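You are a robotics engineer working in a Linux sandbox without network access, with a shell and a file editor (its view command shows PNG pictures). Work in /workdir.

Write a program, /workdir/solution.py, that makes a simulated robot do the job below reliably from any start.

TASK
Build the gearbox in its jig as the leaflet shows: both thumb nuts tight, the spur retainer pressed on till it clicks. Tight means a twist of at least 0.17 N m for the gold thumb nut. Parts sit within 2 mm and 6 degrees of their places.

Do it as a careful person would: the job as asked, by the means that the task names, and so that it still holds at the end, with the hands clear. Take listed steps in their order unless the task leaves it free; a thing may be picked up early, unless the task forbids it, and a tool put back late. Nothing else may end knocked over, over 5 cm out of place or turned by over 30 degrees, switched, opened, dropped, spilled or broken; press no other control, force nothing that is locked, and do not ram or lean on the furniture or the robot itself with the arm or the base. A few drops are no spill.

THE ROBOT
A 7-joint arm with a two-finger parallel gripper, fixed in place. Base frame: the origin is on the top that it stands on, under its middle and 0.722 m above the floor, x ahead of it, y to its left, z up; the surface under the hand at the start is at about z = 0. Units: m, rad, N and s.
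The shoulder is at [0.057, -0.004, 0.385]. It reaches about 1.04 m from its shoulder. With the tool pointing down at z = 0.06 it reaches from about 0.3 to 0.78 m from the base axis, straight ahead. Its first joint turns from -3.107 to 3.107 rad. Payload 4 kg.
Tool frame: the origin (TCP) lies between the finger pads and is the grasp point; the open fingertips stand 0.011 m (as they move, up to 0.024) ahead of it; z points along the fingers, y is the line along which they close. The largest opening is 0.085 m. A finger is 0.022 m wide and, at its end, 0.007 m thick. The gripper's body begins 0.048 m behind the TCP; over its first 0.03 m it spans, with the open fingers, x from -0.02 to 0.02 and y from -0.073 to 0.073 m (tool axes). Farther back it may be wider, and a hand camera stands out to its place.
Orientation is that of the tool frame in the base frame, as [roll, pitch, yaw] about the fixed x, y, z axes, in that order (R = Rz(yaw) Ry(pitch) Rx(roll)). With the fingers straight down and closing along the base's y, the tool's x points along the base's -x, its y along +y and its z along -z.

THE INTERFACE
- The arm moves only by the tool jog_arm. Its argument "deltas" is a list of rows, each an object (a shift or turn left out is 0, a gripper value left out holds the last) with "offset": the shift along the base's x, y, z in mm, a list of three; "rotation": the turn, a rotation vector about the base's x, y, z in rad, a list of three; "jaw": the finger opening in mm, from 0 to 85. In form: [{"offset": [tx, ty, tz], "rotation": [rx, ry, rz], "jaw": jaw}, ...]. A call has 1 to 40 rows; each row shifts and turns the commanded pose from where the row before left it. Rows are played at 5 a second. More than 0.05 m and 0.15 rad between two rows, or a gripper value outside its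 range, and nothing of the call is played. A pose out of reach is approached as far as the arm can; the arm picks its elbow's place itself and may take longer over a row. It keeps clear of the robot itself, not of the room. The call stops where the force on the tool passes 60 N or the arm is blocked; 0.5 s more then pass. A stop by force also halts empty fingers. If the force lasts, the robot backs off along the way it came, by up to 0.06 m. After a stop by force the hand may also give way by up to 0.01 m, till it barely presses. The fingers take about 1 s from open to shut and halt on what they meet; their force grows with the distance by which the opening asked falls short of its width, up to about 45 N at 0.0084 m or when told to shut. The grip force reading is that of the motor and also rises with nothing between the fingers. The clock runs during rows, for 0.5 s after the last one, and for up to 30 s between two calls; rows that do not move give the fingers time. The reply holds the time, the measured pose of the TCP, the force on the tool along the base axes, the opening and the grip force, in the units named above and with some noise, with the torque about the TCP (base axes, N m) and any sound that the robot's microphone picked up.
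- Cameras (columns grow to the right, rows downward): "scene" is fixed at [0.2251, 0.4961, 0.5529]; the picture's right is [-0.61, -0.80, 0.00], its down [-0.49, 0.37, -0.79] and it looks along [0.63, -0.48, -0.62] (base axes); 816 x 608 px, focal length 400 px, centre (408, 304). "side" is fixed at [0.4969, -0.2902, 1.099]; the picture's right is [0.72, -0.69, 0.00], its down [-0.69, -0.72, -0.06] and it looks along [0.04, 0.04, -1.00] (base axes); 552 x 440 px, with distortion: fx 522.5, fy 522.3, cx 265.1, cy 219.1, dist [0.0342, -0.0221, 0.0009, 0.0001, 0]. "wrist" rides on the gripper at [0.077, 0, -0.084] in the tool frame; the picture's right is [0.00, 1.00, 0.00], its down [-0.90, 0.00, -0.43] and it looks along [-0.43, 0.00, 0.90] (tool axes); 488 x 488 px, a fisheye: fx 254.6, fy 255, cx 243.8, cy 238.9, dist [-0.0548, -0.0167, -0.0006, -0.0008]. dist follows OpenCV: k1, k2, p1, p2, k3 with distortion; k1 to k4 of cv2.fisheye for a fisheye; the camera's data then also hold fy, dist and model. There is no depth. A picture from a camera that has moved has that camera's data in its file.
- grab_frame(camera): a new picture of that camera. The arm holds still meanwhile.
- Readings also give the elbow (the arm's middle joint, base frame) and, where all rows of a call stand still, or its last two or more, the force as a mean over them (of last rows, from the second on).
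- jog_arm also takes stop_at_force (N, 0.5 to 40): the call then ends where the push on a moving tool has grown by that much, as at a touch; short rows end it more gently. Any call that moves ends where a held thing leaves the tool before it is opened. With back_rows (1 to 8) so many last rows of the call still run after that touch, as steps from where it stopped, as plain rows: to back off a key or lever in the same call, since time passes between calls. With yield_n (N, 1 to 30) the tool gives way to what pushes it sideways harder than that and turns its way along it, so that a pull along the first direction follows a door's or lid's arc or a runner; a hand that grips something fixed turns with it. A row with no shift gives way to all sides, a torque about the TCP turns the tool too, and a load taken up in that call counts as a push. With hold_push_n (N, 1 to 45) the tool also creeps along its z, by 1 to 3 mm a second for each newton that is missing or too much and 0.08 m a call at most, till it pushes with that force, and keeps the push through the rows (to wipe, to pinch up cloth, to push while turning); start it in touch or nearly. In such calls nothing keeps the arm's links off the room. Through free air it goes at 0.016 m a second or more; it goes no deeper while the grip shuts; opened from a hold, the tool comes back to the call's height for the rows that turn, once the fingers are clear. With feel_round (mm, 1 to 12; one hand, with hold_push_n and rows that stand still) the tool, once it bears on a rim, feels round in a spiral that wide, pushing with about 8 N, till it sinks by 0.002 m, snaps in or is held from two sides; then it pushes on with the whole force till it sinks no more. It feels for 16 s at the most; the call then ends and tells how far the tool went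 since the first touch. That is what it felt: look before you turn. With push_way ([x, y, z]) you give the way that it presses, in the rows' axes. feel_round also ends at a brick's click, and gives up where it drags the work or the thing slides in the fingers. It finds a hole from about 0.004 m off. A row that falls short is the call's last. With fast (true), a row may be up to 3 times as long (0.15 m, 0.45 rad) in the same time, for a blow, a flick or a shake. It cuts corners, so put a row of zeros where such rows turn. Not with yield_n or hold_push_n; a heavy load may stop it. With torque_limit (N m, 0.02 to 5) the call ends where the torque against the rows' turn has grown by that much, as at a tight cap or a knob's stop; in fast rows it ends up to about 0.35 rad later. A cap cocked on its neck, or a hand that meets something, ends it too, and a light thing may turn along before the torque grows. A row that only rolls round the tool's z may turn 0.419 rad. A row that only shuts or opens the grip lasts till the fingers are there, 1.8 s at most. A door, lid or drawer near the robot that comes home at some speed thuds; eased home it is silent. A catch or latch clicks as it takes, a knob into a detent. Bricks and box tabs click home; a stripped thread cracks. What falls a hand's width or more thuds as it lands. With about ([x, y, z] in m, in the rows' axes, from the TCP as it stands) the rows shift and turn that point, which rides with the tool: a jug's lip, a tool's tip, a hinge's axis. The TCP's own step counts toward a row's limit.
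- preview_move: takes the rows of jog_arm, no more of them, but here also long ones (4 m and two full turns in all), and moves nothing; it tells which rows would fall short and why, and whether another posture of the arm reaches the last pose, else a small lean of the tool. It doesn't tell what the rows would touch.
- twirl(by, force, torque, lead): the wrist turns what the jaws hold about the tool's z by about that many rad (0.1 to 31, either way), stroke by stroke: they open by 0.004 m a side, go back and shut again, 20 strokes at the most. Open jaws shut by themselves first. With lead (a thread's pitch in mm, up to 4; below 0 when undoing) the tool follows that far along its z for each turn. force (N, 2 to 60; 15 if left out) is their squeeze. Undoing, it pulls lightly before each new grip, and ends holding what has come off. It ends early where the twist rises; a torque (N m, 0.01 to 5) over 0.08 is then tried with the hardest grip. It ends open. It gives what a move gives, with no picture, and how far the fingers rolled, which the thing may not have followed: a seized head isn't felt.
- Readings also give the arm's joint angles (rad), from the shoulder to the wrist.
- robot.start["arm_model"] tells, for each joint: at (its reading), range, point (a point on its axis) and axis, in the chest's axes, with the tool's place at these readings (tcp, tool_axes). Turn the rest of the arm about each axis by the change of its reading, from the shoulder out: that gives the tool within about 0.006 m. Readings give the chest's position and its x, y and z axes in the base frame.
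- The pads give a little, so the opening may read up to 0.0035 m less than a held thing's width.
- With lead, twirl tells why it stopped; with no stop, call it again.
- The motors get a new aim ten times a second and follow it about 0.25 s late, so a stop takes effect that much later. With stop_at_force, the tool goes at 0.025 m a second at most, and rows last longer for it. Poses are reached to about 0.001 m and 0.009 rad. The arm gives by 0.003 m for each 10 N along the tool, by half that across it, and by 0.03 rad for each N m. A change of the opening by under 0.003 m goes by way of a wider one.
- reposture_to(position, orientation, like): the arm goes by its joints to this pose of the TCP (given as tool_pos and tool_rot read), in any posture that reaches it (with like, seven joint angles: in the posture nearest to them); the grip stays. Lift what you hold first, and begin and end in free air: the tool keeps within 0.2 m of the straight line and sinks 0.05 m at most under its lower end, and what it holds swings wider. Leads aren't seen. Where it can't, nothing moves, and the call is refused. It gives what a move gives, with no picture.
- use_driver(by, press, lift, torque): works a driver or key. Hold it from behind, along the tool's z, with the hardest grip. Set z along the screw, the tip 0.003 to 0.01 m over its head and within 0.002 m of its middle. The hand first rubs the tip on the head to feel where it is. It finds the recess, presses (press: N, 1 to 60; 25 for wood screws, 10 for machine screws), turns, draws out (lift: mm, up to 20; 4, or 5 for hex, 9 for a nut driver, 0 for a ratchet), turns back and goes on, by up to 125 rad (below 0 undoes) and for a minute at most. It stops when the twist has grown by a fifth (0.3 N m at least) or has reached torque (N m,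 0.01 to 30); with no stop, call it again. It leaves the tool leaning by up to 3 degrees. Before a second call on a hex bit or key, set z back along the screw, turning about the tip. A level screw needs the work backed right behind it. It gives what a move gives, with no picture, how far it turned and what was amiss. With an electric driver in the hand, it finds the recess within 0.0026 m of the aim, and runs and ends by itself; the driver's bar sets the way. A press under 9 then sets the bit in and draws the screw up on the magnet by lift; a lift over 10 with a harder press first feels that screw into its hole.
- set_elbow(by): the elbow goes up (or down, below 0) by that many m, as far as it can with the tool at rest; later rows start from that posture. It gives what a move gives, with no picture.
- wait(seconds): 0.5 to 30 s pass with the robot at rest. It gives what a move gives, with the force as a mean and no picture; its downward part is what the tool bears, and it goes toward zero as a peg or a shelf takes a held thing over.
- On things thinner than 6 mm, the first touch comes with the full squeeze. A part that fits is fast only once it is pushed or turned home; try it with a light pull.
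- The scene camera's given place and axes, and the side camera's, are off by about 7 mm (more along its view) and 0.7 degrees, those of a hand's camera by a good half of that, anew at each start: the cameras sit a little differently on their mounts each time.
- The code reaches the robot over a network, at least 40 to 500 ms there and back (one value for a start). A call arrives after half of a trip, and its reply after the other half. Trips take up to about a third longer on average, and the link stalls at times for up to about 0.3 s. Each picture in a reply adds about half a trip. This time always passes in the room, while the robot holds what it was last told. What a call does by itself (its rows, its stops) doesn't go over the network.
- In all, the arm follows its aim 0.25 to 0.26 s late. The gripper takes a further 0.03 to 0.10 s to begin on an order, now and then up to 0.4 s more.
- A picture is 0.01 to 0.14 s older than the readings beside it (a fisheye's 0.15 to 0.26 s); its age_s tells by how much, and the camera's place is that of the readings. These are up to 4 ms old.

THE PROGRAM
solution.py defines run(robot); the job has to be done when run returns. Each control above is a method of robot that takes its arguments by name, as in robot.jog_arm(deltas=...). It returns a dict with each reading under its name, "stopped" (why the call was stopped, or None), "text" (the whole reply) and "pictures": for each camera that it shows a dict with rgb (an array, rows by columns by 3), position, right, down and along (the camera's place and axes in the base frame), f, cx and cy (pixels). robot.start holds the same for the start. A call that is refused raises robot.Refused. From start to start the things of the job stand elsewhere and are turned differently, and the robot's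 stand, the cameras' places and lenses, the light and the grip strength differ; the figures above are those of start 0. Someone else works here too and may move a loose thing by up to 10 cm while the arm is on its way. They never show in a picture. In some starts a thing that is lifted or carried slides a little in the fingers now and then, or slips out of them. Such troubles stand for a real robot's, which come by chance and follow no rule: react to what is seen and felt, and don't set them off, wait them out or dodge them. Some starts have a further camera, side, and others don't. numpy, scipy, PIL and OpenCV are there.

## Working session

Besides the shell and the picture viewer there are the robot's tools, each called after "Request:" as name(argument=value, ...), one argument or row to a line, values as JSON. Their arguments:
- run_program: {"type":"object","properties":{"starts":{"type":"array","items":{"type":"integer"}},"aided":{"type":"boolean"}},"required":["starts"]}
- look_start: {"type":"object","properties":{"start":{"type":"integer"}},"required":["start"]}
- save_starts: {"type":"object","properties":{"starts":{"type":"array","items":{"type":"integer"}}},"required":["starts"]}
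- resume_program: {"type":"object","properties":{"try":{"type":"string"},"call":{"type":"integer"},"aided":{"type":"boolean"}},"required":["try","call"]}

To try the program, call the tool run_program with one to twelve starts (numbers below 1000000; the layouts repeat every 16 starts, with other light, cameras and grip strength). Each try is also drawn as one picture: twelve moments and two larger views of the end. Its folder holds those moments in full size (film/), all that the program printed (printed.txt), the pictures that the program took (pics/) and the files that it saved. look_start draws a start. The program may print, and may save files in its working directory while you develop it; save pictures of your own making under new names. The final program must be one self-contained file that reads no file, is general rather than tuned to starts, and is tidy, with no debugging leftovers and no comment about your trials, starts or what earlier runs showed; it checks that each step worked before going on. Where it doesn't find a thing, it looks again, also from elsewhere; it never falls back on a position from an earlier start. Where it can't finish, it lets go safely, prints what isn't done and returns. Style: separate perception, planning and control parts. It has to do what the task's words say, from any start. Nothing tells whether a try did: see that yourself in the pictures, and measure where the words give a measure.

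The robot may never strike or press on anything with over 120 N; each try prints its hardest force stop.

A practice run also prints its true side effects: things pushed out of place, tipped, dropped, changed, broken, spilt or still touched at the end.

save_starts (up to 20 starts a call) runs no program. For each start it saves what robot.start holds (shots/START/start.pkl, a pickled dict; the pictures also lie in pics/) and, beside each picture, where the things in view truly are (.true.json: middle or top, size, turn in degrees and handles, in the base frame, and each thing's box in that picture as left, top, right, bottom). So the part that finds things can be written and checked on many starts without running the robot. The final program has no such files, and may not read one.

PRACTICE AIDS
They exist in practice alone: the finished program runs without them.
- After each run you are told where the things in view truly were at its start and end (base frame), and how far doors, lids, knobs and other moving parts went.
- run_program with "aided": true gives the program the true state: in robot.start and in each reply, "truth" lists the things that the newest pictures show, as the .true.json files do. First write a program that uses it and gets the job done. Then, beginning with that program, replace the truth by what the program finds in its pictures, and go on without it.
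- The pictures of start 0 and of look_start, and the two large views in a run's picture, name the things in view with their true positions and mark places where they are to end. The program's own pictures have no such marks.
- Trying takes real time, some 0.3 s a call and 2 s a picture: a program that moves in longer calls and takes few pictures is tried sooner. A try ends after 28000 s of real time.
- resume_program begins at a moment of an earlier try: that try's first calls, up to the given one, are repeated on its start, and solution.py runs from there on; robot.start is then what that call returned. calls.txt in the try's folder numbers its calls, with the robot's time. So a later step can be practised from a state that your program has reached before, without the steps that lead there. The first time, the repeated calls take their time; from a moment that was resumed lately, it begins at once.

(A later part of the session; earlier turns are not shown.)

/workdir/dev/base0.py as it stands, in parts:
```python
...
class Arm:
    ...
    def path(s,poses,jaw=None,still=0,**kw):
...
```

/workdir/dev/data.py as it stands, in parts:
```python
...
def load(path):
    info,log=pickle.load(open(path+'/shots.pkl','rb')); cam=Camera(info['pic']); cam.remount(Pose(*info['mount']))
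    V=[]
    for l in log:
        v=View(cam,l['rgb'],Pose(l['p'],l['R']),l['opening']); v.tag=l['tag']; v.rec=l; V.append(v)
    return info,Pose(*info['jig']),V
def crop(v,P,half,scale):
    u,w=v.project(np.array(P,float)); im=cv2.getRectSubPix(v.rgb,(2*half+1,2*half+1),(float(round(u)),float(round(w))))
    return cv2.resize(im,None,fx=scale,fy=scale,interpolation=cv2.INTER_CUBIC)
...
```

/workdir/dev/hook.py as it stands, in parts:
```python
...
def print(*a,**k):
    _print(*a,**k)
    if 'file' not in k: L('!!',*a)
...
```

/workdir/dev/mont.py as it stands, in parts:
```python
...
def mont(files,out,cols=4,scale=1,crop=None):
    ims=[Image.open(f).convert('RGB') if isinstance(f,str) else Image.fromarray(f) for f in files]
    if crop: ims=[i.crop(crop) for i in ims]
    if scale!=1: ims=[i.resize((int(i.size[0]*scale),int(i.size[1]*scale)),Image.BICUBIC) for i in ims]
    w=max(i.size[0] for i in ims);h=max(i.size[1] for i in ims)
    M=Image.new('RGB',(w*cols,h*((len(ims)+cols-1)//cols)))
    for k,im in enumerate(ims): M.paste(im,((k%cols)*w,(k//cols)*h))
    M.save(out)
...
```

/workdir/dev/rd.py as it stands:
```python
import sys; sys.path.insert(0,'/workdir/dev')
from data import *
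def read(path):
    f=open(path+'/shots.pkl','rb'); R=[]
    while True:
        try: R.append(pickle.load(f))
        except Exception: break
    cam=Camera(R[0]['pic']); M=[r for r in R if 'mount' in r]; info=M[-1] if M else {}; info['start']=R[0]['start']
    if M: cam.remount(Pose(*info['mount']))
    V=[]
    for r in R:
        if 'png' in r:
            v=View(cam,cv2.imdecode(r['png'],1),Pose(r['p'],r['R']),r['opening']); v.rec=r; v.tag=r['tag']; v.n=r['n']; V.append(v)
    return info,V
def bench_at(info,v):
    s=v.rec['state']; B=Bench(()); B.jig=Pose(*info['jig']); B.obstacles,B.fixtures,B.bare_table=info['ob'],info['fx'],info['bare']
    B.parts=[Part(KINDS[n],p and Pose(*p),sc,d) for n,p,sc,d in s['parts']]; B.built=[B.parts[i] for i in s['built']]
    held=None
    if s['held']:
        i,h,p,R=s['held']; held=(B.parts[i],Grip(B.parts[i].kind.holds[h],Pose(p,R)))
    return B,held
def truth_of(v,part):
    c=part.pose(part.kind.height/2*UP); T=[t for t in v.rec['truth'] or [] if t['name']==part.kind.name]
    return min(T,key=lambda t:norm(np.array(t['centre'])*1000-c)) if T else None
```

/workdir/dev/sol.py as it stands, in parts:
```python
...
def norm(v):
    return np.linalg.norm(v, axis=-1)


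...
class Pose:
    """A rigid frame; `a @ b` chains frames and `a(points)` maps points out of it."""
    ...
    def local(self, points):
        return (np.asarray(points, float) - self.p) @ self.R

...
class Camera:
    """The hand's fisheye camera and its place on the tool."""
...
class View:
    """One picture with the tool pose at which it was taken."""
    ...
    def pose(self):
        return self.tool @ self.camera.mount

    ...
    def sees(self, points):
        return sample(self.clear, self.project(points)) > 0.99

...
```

View /workdir/tmp/m.png

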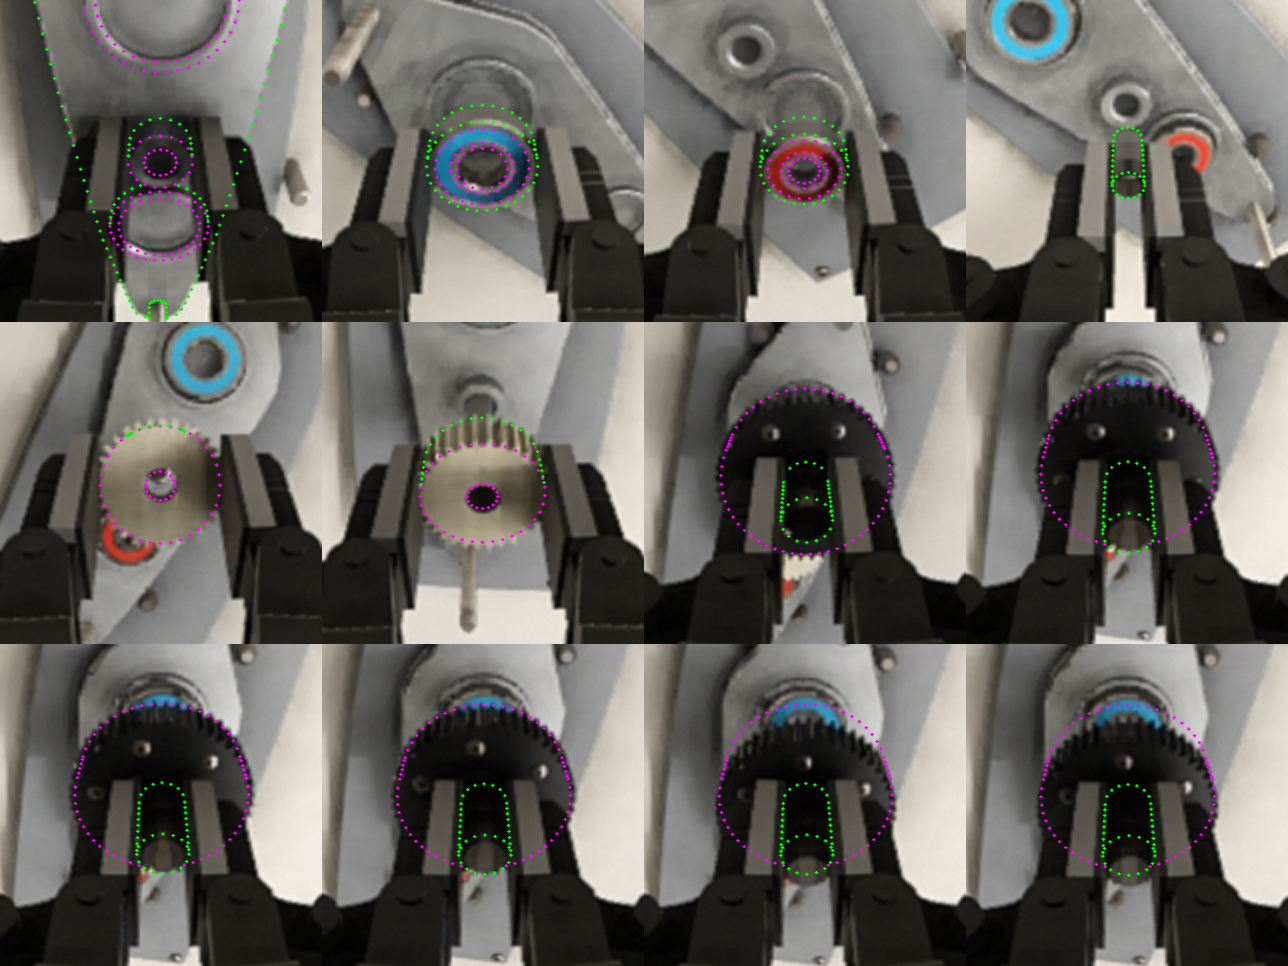

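```bash
cd /workdir && sed -n 193,280p runs/012_start12/log.txt | cut -c1-210 | grep -v "inspect.*False"; grep -c slipped runs/012_*/log.txt
```

```text
 965.3  plan direct True w 22 lean 0 tip 3.0 q [-1.5  1.   0.   1.8 -0.   0.4 -0.9]
 971.7   refit #85 confirm True gold thumb nut s0.63 at [  75.4 -462.6    6. ] tilt 0 ERR [0.4 0.4 0. ] ttilt 0
 979.7   creep True [-0.2  0.2 -0.6] F [ 0.7 -0.5  0.8]
 981.1   grasp True 22 22.0 23.6 F [-0.  -0.   0.1]
 987.6   held #86 d [-5.3  0.   6.4] [-0. -4.  0.] gold thumb nut s0.70 at [ 197.7 -615.    82.6] tilt 4 ERR [ 2.7  4.  -6.4] ttilt 0 | prior  [-0.3  0.2 -0. ] ttilt 0
 994.2   creep True [-0.3  0.1  0.7] F [-0.6 -0.4 -0.2]
 996.5   touch [-0.8 -0.8 11.9] F [0.7 0.1 1.9]
 996.5   >> jog_arm the tool went since the first touch: [-0.0005, -0.004, -0.0055] / stopped in row 10: it sank and bears again, or is held from two sides F [-0.5, -0.6, 0.4]
1002.8   press 12 {'feel_round': 3} [ 191.6 -626.    84.2] F [-0.8  0.2  6.9] open 22.0
1005.3   touch [-0.3 -1.1  1.1] F [-0.4 -1.7  3.1]
1005.3   >> twirl fingers rolled: 2.269 / strokes: 2 / stopped: the grip shut on nothing F [-0.4, -0.8, 0.4]
1026.8   >> twirl fingers rolled: 15.882 / strokes: 8 F [0.3, 0.7, -0.2]
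1099.3   >> twirl fingers rolled: 15.708 / strokes: 6 F [-1.0, 0.6, -0.8]
1169.1   >> twirl fingers rolled: 15.708 / strokes: 6 F [0.0, -0.8, 0.9]
1238.6   >> twirl fingers rolled: 15.708 / strokes: 6 F [0.6, -0.3, -0.1]
1308.4 !! gold thumb nut: it did not come tight
1338.0  inspect #92 gold thumb nut True guess [ 123.6 -645.5    6. ] 0.66 | gold thumb nut s0.68 at [ 123.7 -645.6    6. ] tilt 0 ERR [ 0.7 -0.6  0. ] ttilt 0
1343.3   refit #93 measure_hosts True gearbox cover s0.48 at [ 194.9 -540.6   36.5] tilt 0 ERR [-0.1 -0.6 -0.5] ttilt 0 dyaw 0.5
1343.3  plan direct True w 22 lean 0 tip 3.0 q [-1.5  1.2  0.   1.  -0.   0.9 -1.6]
1349.7   refit #94 confirm True gold thumb nut s0.60 at [ 123.7 -645.5    6. ] tilt 0 ERR [ 0.7 -0.5  0. ] ttilt 0
1357.7   creep True [0.2 0.7 0.3] F [ 0.3  0.2 -0.6]
1359.1   grasp True 22 21.5 23.9 F [ 0.1 -0.  -0.1]
1365.5   held #95 d [-5.7  0.   6.8] [ 0.  -4.1 -0. ] gold thumb nut s0.71 at [ 198.3 -613.2   82.5] tilt 4 ERR [ 3.3  4.8 -6.5] ttilt 0 | prior  [0.  0.5 0.3] ttilt 0
1370.0   creep True [ 0.2 -0.2 -0.2] F [-0.6 -0.5 -0.8]
1372.2   touch [-0.6 -0.3 11.4] F [0.9 0.7 0.4]
1372.2   >> jog_arm the tool went since the first touch: [0.0051, 0.0048, -0.0101] / stopped in row 10: it sank and bears again, or is held from two sides F [-0.4, 0.0, 1.8]
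1381.3   press 12 {'feel_round': 3} [ 198.5 -615.5   80.5] F [-0.7  0.2  7.2] open 21.5
1383.9   touch [ 0.6 -0.4  1.2] F [-0.5  0.1  2. ]
1383.9   >> twirl fingers rolled: 14.835 / strokes: 6 F [-0.9, 0.4, 0.7]
1444.9   >> twirl fingers rolled: 15.708 / strokes: 6 F [-0.1, 0.5, -0.4]
1515.4   >> twirl fingers rolled: 7.575 / strokes: 5 / stopped: the twist at the wrist rose to the torque asked for F [0.3, -0.8, -0.1]
1569.3   refit #96 seat True gold thumb nut s0.31 at [ 195.1 -616.6   54. ] tilt 0 ERR [1.1 1.4 0. ] ttilt 0
1569.3 ===== 9 gold thumb nut call 659 cpu 55
1575.7   refit #97 measure_hosts True gearbox cover s0.42 at [ 194.6 -541.6   36.5] tilt 0 ERR [ 0.6 -0.6 -0.5] ttilt 0 dyaw 1.2
1575.7  plan direct False w 22 lean 20 tip 3.0 q [-1.5  1.5  0.   0.4 -0.   0.9  0. ]
1582.8   refit #98 confirm True gold thumb nut s0.68 at [ 131.6 -816.4    6. ] tilt 0 ERR [ 0.6 -0.4  0. ] ttilt 0
1590.8   creep True [-0.3  0.2 -0.1] F [ 0.8  0.6 -0.1]
1592.2   grasp True 22 21.5 23.7 F [-0.1 -0.2 -0.1]
1600.6   held #99 d [-5.8  0.   8.5] [-0.  19.2  0. ] gold thumb nut s0.36 at [ 324.7 -429.1   30.7] tilt 19 ERR [ -2.3   3.9 -10.3] ttilt 0 | prior  [0.1 0.  0. ] ttilt 0
1605.7   touch [-0.3  1.7  1.3] F [ 1.4 -0.3  0.5]
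1613.2   refit #100 measure_hosts True gearbox cover s0.43 at [ 194.9 -541.7   36.5] tilt 0 ERR [ 0.9 -0.7 -0.5] ttilt 0 dyaw 1.0
1613.2  plan direct True w 22 lean 0 tip 3.0 q [-1.   1.   0.   1.6 -0.   0.5  0.2]
1619.4   refit #101 confirm True gold thumb nut s0.63 at [ 330.5 -436.9    6. ] tilt 0 ERR [0.5 0.1 0. ] ttilt 0
1625.4   creep True [-0.2 -0.4 -0.1] F [ 0.4 -0.1  0.6]
1626.6   grasp True 22 21.7 23.6 F [-0.1 -0.2 -0.1]
1631.0   held #102 d [-6.8  0.   7.4] [-0.  -4.6  0. ] gold thumb nut s0.67 at [ 190.3 -460.1   82. ] tilt 5 ERR [-4.7  3.9 -7. ] ttilt 0 | prior  [-0.1 -0.5  0.4] ttilt 0
1637.7   creep True [ 0.2 -0.2 -0.3] F [-1.   0.3 -0.5]
1640.0   touch [ 0.6  0.5 10.3] F [ 0.1 -0.3 -1.1]
1640.0   >> twirl fingers rolled: 4.189 / strokes: 2 / stopped: the grip shut on nothing F [0.8, -0.4, 1.4]
1663.2   >> twirl fingers rolled: 0.017 / strokes: 1 / stopped: the grip shut on nothing F [0.6, 0.3, -0.5]
1677.1   >> twirl fingers rolled: 0.0 / strokes: 0 / stopped: the jaws are shut, and hold nothing F [-0.6, 0.2, -0.2]
1679.3   >> twirl fingers rolled: 0.0 / strokes: 0 / stopped: the jaws are shut, and hold nothing F [0.5, -0.5, -0.4]
1681.4   >> twirl fingers rolled: 0.0 / strokes: 0 / stopped: the jaws are shut, and hold nothing F [0.5, 0.6, -1.0]
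1683.5 !! gold thumb nut: it did not come tight
1845.9  inspect #130 gold thumb nut True guess [ -34.3 -174.6   11.1] 0.47 | gold thumb nut s0.43 at [ -34.3 -175.1   11.1] tilt 90 ERR [ 0.7 -0.1  0.1] ttilt 90
1852.0   refit #131 measure_hosts True gearbox cover s0.45 at [ 194.2 -539.6   36.5] tilt 0 ERR [ 0.2  1.4 -0.5] ttilt 0 dyaw 0.1
1852.0  plan direct False w 22 lean 60 tip 3.0 q [-2.2  1.   0.   2.1 -0.1  0.6 -0. ]
1863.6   refit #132 confirm True gold thumb nut s0.64 at [ -33.5 -173.3   11.1] tilt 90 ERR [1.5 1.7 0.1] ttilt 90
1871.4   creep True [-0.  -0.5  0.9] F [ 1.3  0.  -0.2]
1872.8   grasp True 22 21.0 23.5 F [0.2 0.1 0.1]
1888.6   held #133 d [-4.9  0.   4.4] [  0.  -20.4   0. ] gold thumb nut s0.61 at [ 318.  -386.5   33.8] tilt 21 ERR [ 3.  -1.5 -8.2] ttilt 180 | prior  [-0.1  0.1 -1.4] ttilt 180
1893.1   touch [ 3.1 -2.2 13.7] F [ 0.6 -0.9 -0.5]
1910.7   refit #134 measure_hosts True gearbox cover s0.50 at [ 193.8 -540.6   36.5] tilt 0 ERR [-0.2  0.4 -0.5] ttilt 0 dyaw -0.1
1910.7  plan direct True w 22 lean 0 tip 3.0 q [-1.   1.   0.   1.8 -0.   0.4  0.7]
1915.5   refit #135 confirm True gold thumb nut s0.56 at [ 311.9 -390.5    6. ] tilt 0 ERR [-0.1 -0.5  0. ] ttilt 180
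1921.1   creep True [ 0.2 -0.1 -0.4] F [ 0.2 -0.4 -0.6]
1922.6   grasp True 22 21.5 23.9 F [-0.1 -0.1  0.4]
1926.7   held #136 d [-0.9  0.  -0. ] [0. 0. 0.] gold thumb nut s0.55 at [ 193.7 -462.9   88.8] tilt 0 ERR [-0.3  0.1 -0.2] ttilt 180 | prior  [ 0.3 -0.5 -0.2] ttilt 180
1933.3   creep True [ 0.2  0.9 -0. ] F [-0.6  0.3  0.1]
1936.5   touch [ 0.5 -0.4  3.1] F [ 0.3 -0.2  0.5]
1936.5   >> twirl fingers rolled: 16.755 / strokes: 6 F [0.7, 0.0, 0.8]
1999.2   >> twirl fingers rolled: 15.708 / strokes: 6 F [0.3, 1.1, -0.1]
2069.6   >> twirl fingers rolled: 15.708 / strokes: 6 F [-1.1, -0.5, -1.4]
2139.7   >> twirl fingers rolled: 15.708 / strokes: 6 F [0.4, -0.2, -0.1]
2209.8   >> twirl fingers rolled: 15.708 / strokes: 6 F [0.1, 0.3, 0.4]
2280.5 !! gold thumb nut: it did not come tight
2481.3 !! Stopped because the gold thumb nut was not found. Not built in: gold thumb nut, large blue bearing, small red bearing, slipper plate, yellow spur gear, spur retainer.
runs/012_start12/log.txt:0
runs/012_start4/log.txt:2
runs/012_start8/log.txt:1
```

```bash
cd /workdir && cat > tmp/t21.py <<'E'
import sys; sys.path.insert(0,'/workdir/dev')
from rd import *
ims=[]
info,V=read('runs/012_start12')
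jig=Pose(*info['jig'])
for v in V[84:]:
    T=[t for t in v.rec['truth'] or [] if 'nut' in t['name']]
    if v.n in (85,86,87,88,92,93,94,95,96,101,102,103,104,133,134,135,136,137,138):
        print(v.n,v.tag[:20],v.rec['t'],[(jig.local(np.array(t['centre'])*1000).round(1),t['tilt']) for t in T])
        t=min(T,key=lambda t:norm(np.array(t['centre'])*1000-v.pose.p))
        ims.append(crop(v,np.array(t['centre'])*1000,40,3))
mont(ims[:20],'tmp/m.png',5)
print(T[0])
E
python3 tmp/t21.py
```

```text
85 confirm<fetch<build_ 971.7 [(array([274.9, -64.6,  -6. ]), 0), (array([ -78.2, -119.9,   -6. ]), 0)]
86 carry<seat<build_in< 987.6 [(array([274.9, -64.6,  -6. ]), 0), (array([78. , -0.2, 77. ]), 0)]
87 inspect<search<choos 1317.0 [(array([274.9, -64.6,  -6. ]), 0), (array([103.9, -72.3,  -6. ]), 0)]
88 inspect<search<choos 1321.5 [(array([274.9, -64.6,  -6. ]), 0), (array([103.9, -72.3,  -6. ]), 0)]
92 inspect<search<choos 1338.0 [(array([274.9, -64.6,  -6. ]), 0), (array([103.9, -72.3,  -6. ]), 0)]
93 measure_hosts<build_ 1343.3 [(array([274.9, -64.6,  -6. ]), 0), (array([103.9, -72.3,  -6. ]), 0)]
94 confirm<fetch<build_ 1349.7 [(array([274.9, -64.6,  -6. ]), 0), (array([103.9, -72.3,  -6. ]), 0)]
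95 carry<seat<build_in< 1365.5 [(array([274.9, -64.6,  -6. ]), 0), (array([77. , -0.2, 77. ]), 0)]
96 seat<build_in<run<ru 1569.3 [(array([274.9, -64.6,  -6. ]), 0), (array([77. , -1.2, 42. ]), 0)]
101 confirm<fetch<build_ 1619.4 [(array([-103.7,  135.2,   -6. ]), 0), (array([77. , -1.2, 42. ]), 0)]
102 carry<seat<build_in< 1631.0 [(array([-77. ,   0.1,  77. ]), 0), (array([77. , -1.2, 42. ]), 0)]
103 inspect<search<choos 1689.7 [(array([-366.4, -229.3,   -1. ]), 90), (array([77. , -1.2, 42. ]), 0)]
104 inspect<search<choos 1695.4 [(array([-366.4, -229.3,   -1. ]), 90), (array([77. , -1.2, 42. ]), 0)]
133 carry<set_down<build 1888.6 [(array([-155.7,  120.3,   30. ]), 180), (array([77. , -1.2, 42. ]), 0)]
134 measure_hosts<build_ 1910.7 [(array([-150.7,  117.2,   -6. ]), 180), (array([77. , -1.2, 42. ]), 0)]
135 confirm<fetch<build_ 1915.5 [(array([-150.7,  117.2,   -6. ]), 180), (array([77. , -1.2, 42. ]), 0)]
136 carry<seat<build_in< 1926.7 [(array([-78. ,  -0.9,  77. ]), 180), (array([77. , -1.2, 42. ]), 0)]
137 inspect<search<choos 2290.0 [(array([-78. ,   1.1,  42. ]), 180), (array([76. , -2.2, 42. ]), 0)]
138 inspect<search<choos 2296.4 [(array([-78. ,   1.1,  42. ]), 180), (array([76. , -2.2, 42. ]), 0)]
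{'name': 'gold thumb nut', 'centre': [0.196, -0.463, 0.054], 'size': [0.022, 0.022, 0.012], 'yaw': -61.0, 'tilt': 180, 'foot_top_z': [0.048, 0.06]}
```

View /workdir/tmp/m.png

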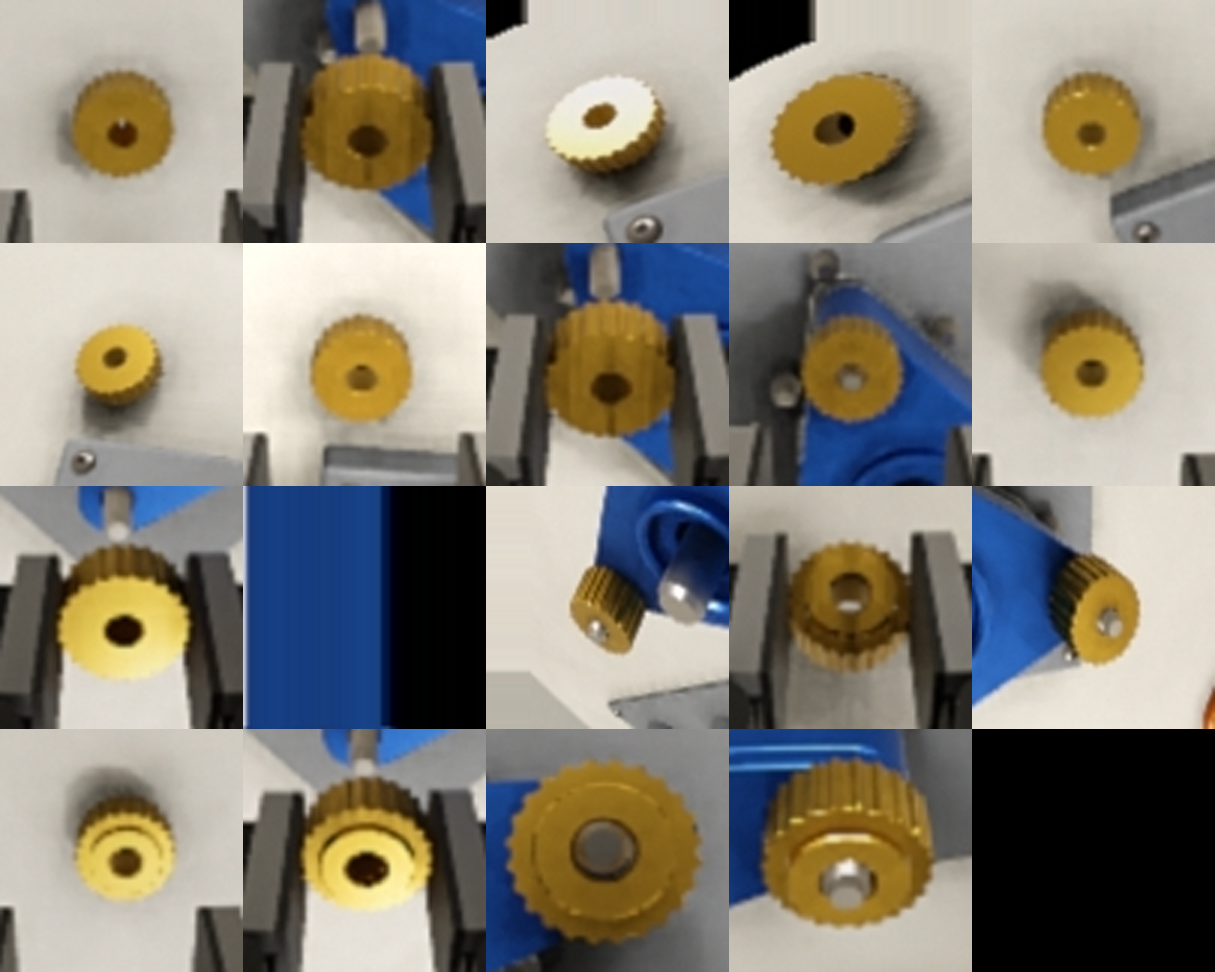

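```bash
cd /workdir; grep -n -A6 "left the tool" runs/012_start4/log.txt | cut -c1-200; cat > tmp/t22.py <<'E'
import sys; sys.path.insert(0,'/workdir/dev')
from rd import *
L=pickle.load(open('runs/009_start8/shots.pkl','rb'))
cam=Camera(L[0]); ims=[]
for l in L[-13:]:
    v=View(cam,l['rgb'],Pose(l['p']*1000,l['R']),l['opening']*1000)
    for t in l['truth']:
        if t['name'] in ('slipper plate','yellow spur gear','spur retainer'):
            c=np.array(t['centre'])*1000
            if (t['tilt']>30 or 'ret' in t['name']) and norm(c-v.pose.p)<230 and v.sees(c): print(l['tag'],t['name'],t['tilt']); ims.append(crop(v,c,50,2.4))
mont(ims[:20],'tmp/m.png',5)
E
python3 tmp/t22.py
```

```text
post slipper slipper plate 158
above yellow spur retainer 0
post yellow slipper plate 158
post yellow yellow spur gear 70
pre retainer slipper plate 158
pre retainer yellow spur gear 70
pre retainer spur retainer 0
grip retainer yellow spur gear 70
grip retainer spur retainer 0
lift retainer slipper plate 158
lift retainer yellow spur gear 70
lift retainer spur retainer 0
above retainer slipper plate 158
above retainer yellow spur gear 70
above retainer spur retainer 0
post retainer spur retainer 90
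side slipper plate 158
side spur retainer 90
```

View /workdir/tmp/m.png

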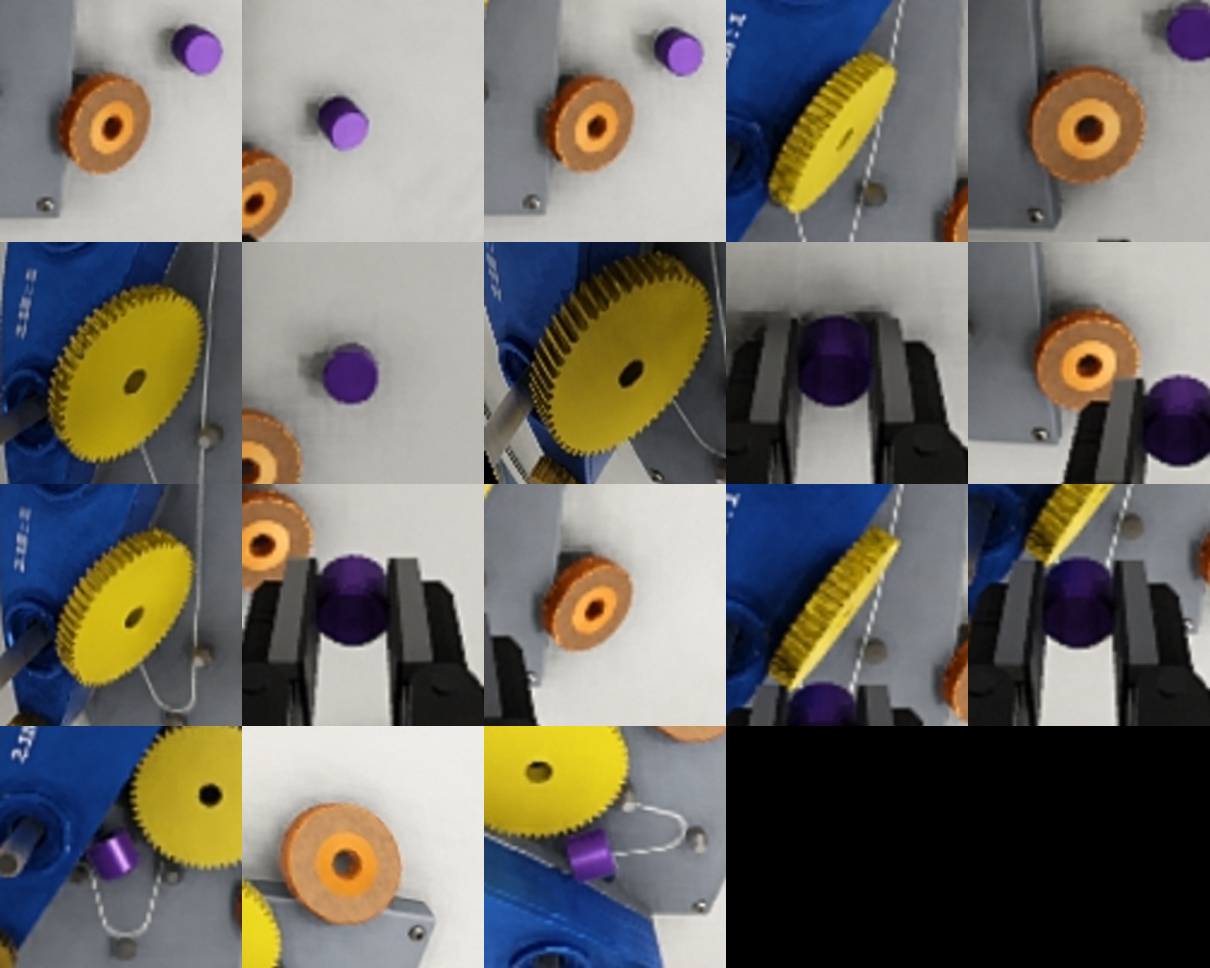

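```bash
cd /workdir; grep -n -B7 -A3 "slipped" runs/012_start4/log.txt | cut -c1-200
```

```text
105-1058.4   held #113 d [ 0.3 -0.   0. ] [0. 0. 0.] differential gear s0.77 at [ 436.4 -271.1   55.6] tilt 0 ERR [ 1.4 -1.1  2.6] ttilt 9 | prior  [ 1.2 -0.9  2.7] ttilt 9
106-1063.6   touch [-1.2 -0.5 11.6] F [ 0.3  0.  -0.9]
107-1071.1   refit #114 measure_hosts True large blue bearing s0.65 at [ 544.9 -126.5   25. ] tilt 0 ERR [-0.1 -0.5  0. ] ttilt 0
108-1071.1  plan direct True w 12 lean 0 tip 24.0 q [-0.6  0.9  0.   1.8 -0.   0.4  0.9]
109-1076.8   refit #115 confirm True differential gear s0.30 at [ 432.9 -267.    21. ] tilt 0 ERR [2.9 1.  0. ] ttilt 0
110-1085.4   creep True [-0.  -0.2  0.2] F [0.8 0.1 0. ]
111-1087.2   grasp True 12 12.2 31.7 F [-0.1  0.1  0.2]
112:1088.9 !! differential gear: it slipped out of the fingers
113-1107.5  inspect #117 differential gear True guess [ 431.8 -266.9   14. ] 0.00 | differential gear s0.64 at [ 428.7 -269.    21. ] tilt 0 ERR [-0.3 -0.   0. ] ttilt 0
114-1112.8   refit #118 measure_hosts True large blue bearing s0.57 at [ 544.8 -126.7   25. ] tilt 0 ERR [-0.2 -0.7  0. ] ttilt 0
115-1112.8  plan direct True w 12 lean 0 tip 24.0 q [-0.6  0.9  0.   1.8 -0.   0.4 -1.2]
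116-1119.2   refit #119 confirm True differential gear s0.63 at [ 428.7 -269.1   21. ] tilt 0 ERR [-0.3 -0.1  0. ] ttilt 0
117-1127.8   creep True [-0.1  0.4 -0.1] F [ 0.2 -0.3  0.1]
118-1129.5   grasp True 12 11.6 31.6 F [0.  0.3 0.4]
119:1131.2 !! differential gear: it slipped out of the fingers
120-1143.2  inspect #121 differential gear True guess [ 428.6 -268.1   14. ] 0.00 | differential gear s0.63 at [ 424.9 -267.    21. ] tilt 0 ERR [-0.1 -0.   0. ] ttilt 0
121-1148.3   refit #122 measure_hosts True large blue bearing s0.58 at [ 545.3 -126.9   25. ] tilt 0 ERR [ 0.3 -0.9  0. ] ttilt 0
122-1148.3  plan direct True w 12 lean 0 tip 24.0 q [-0.6  0.9  0.   1.8 -0.   0.4 -1.2]
```

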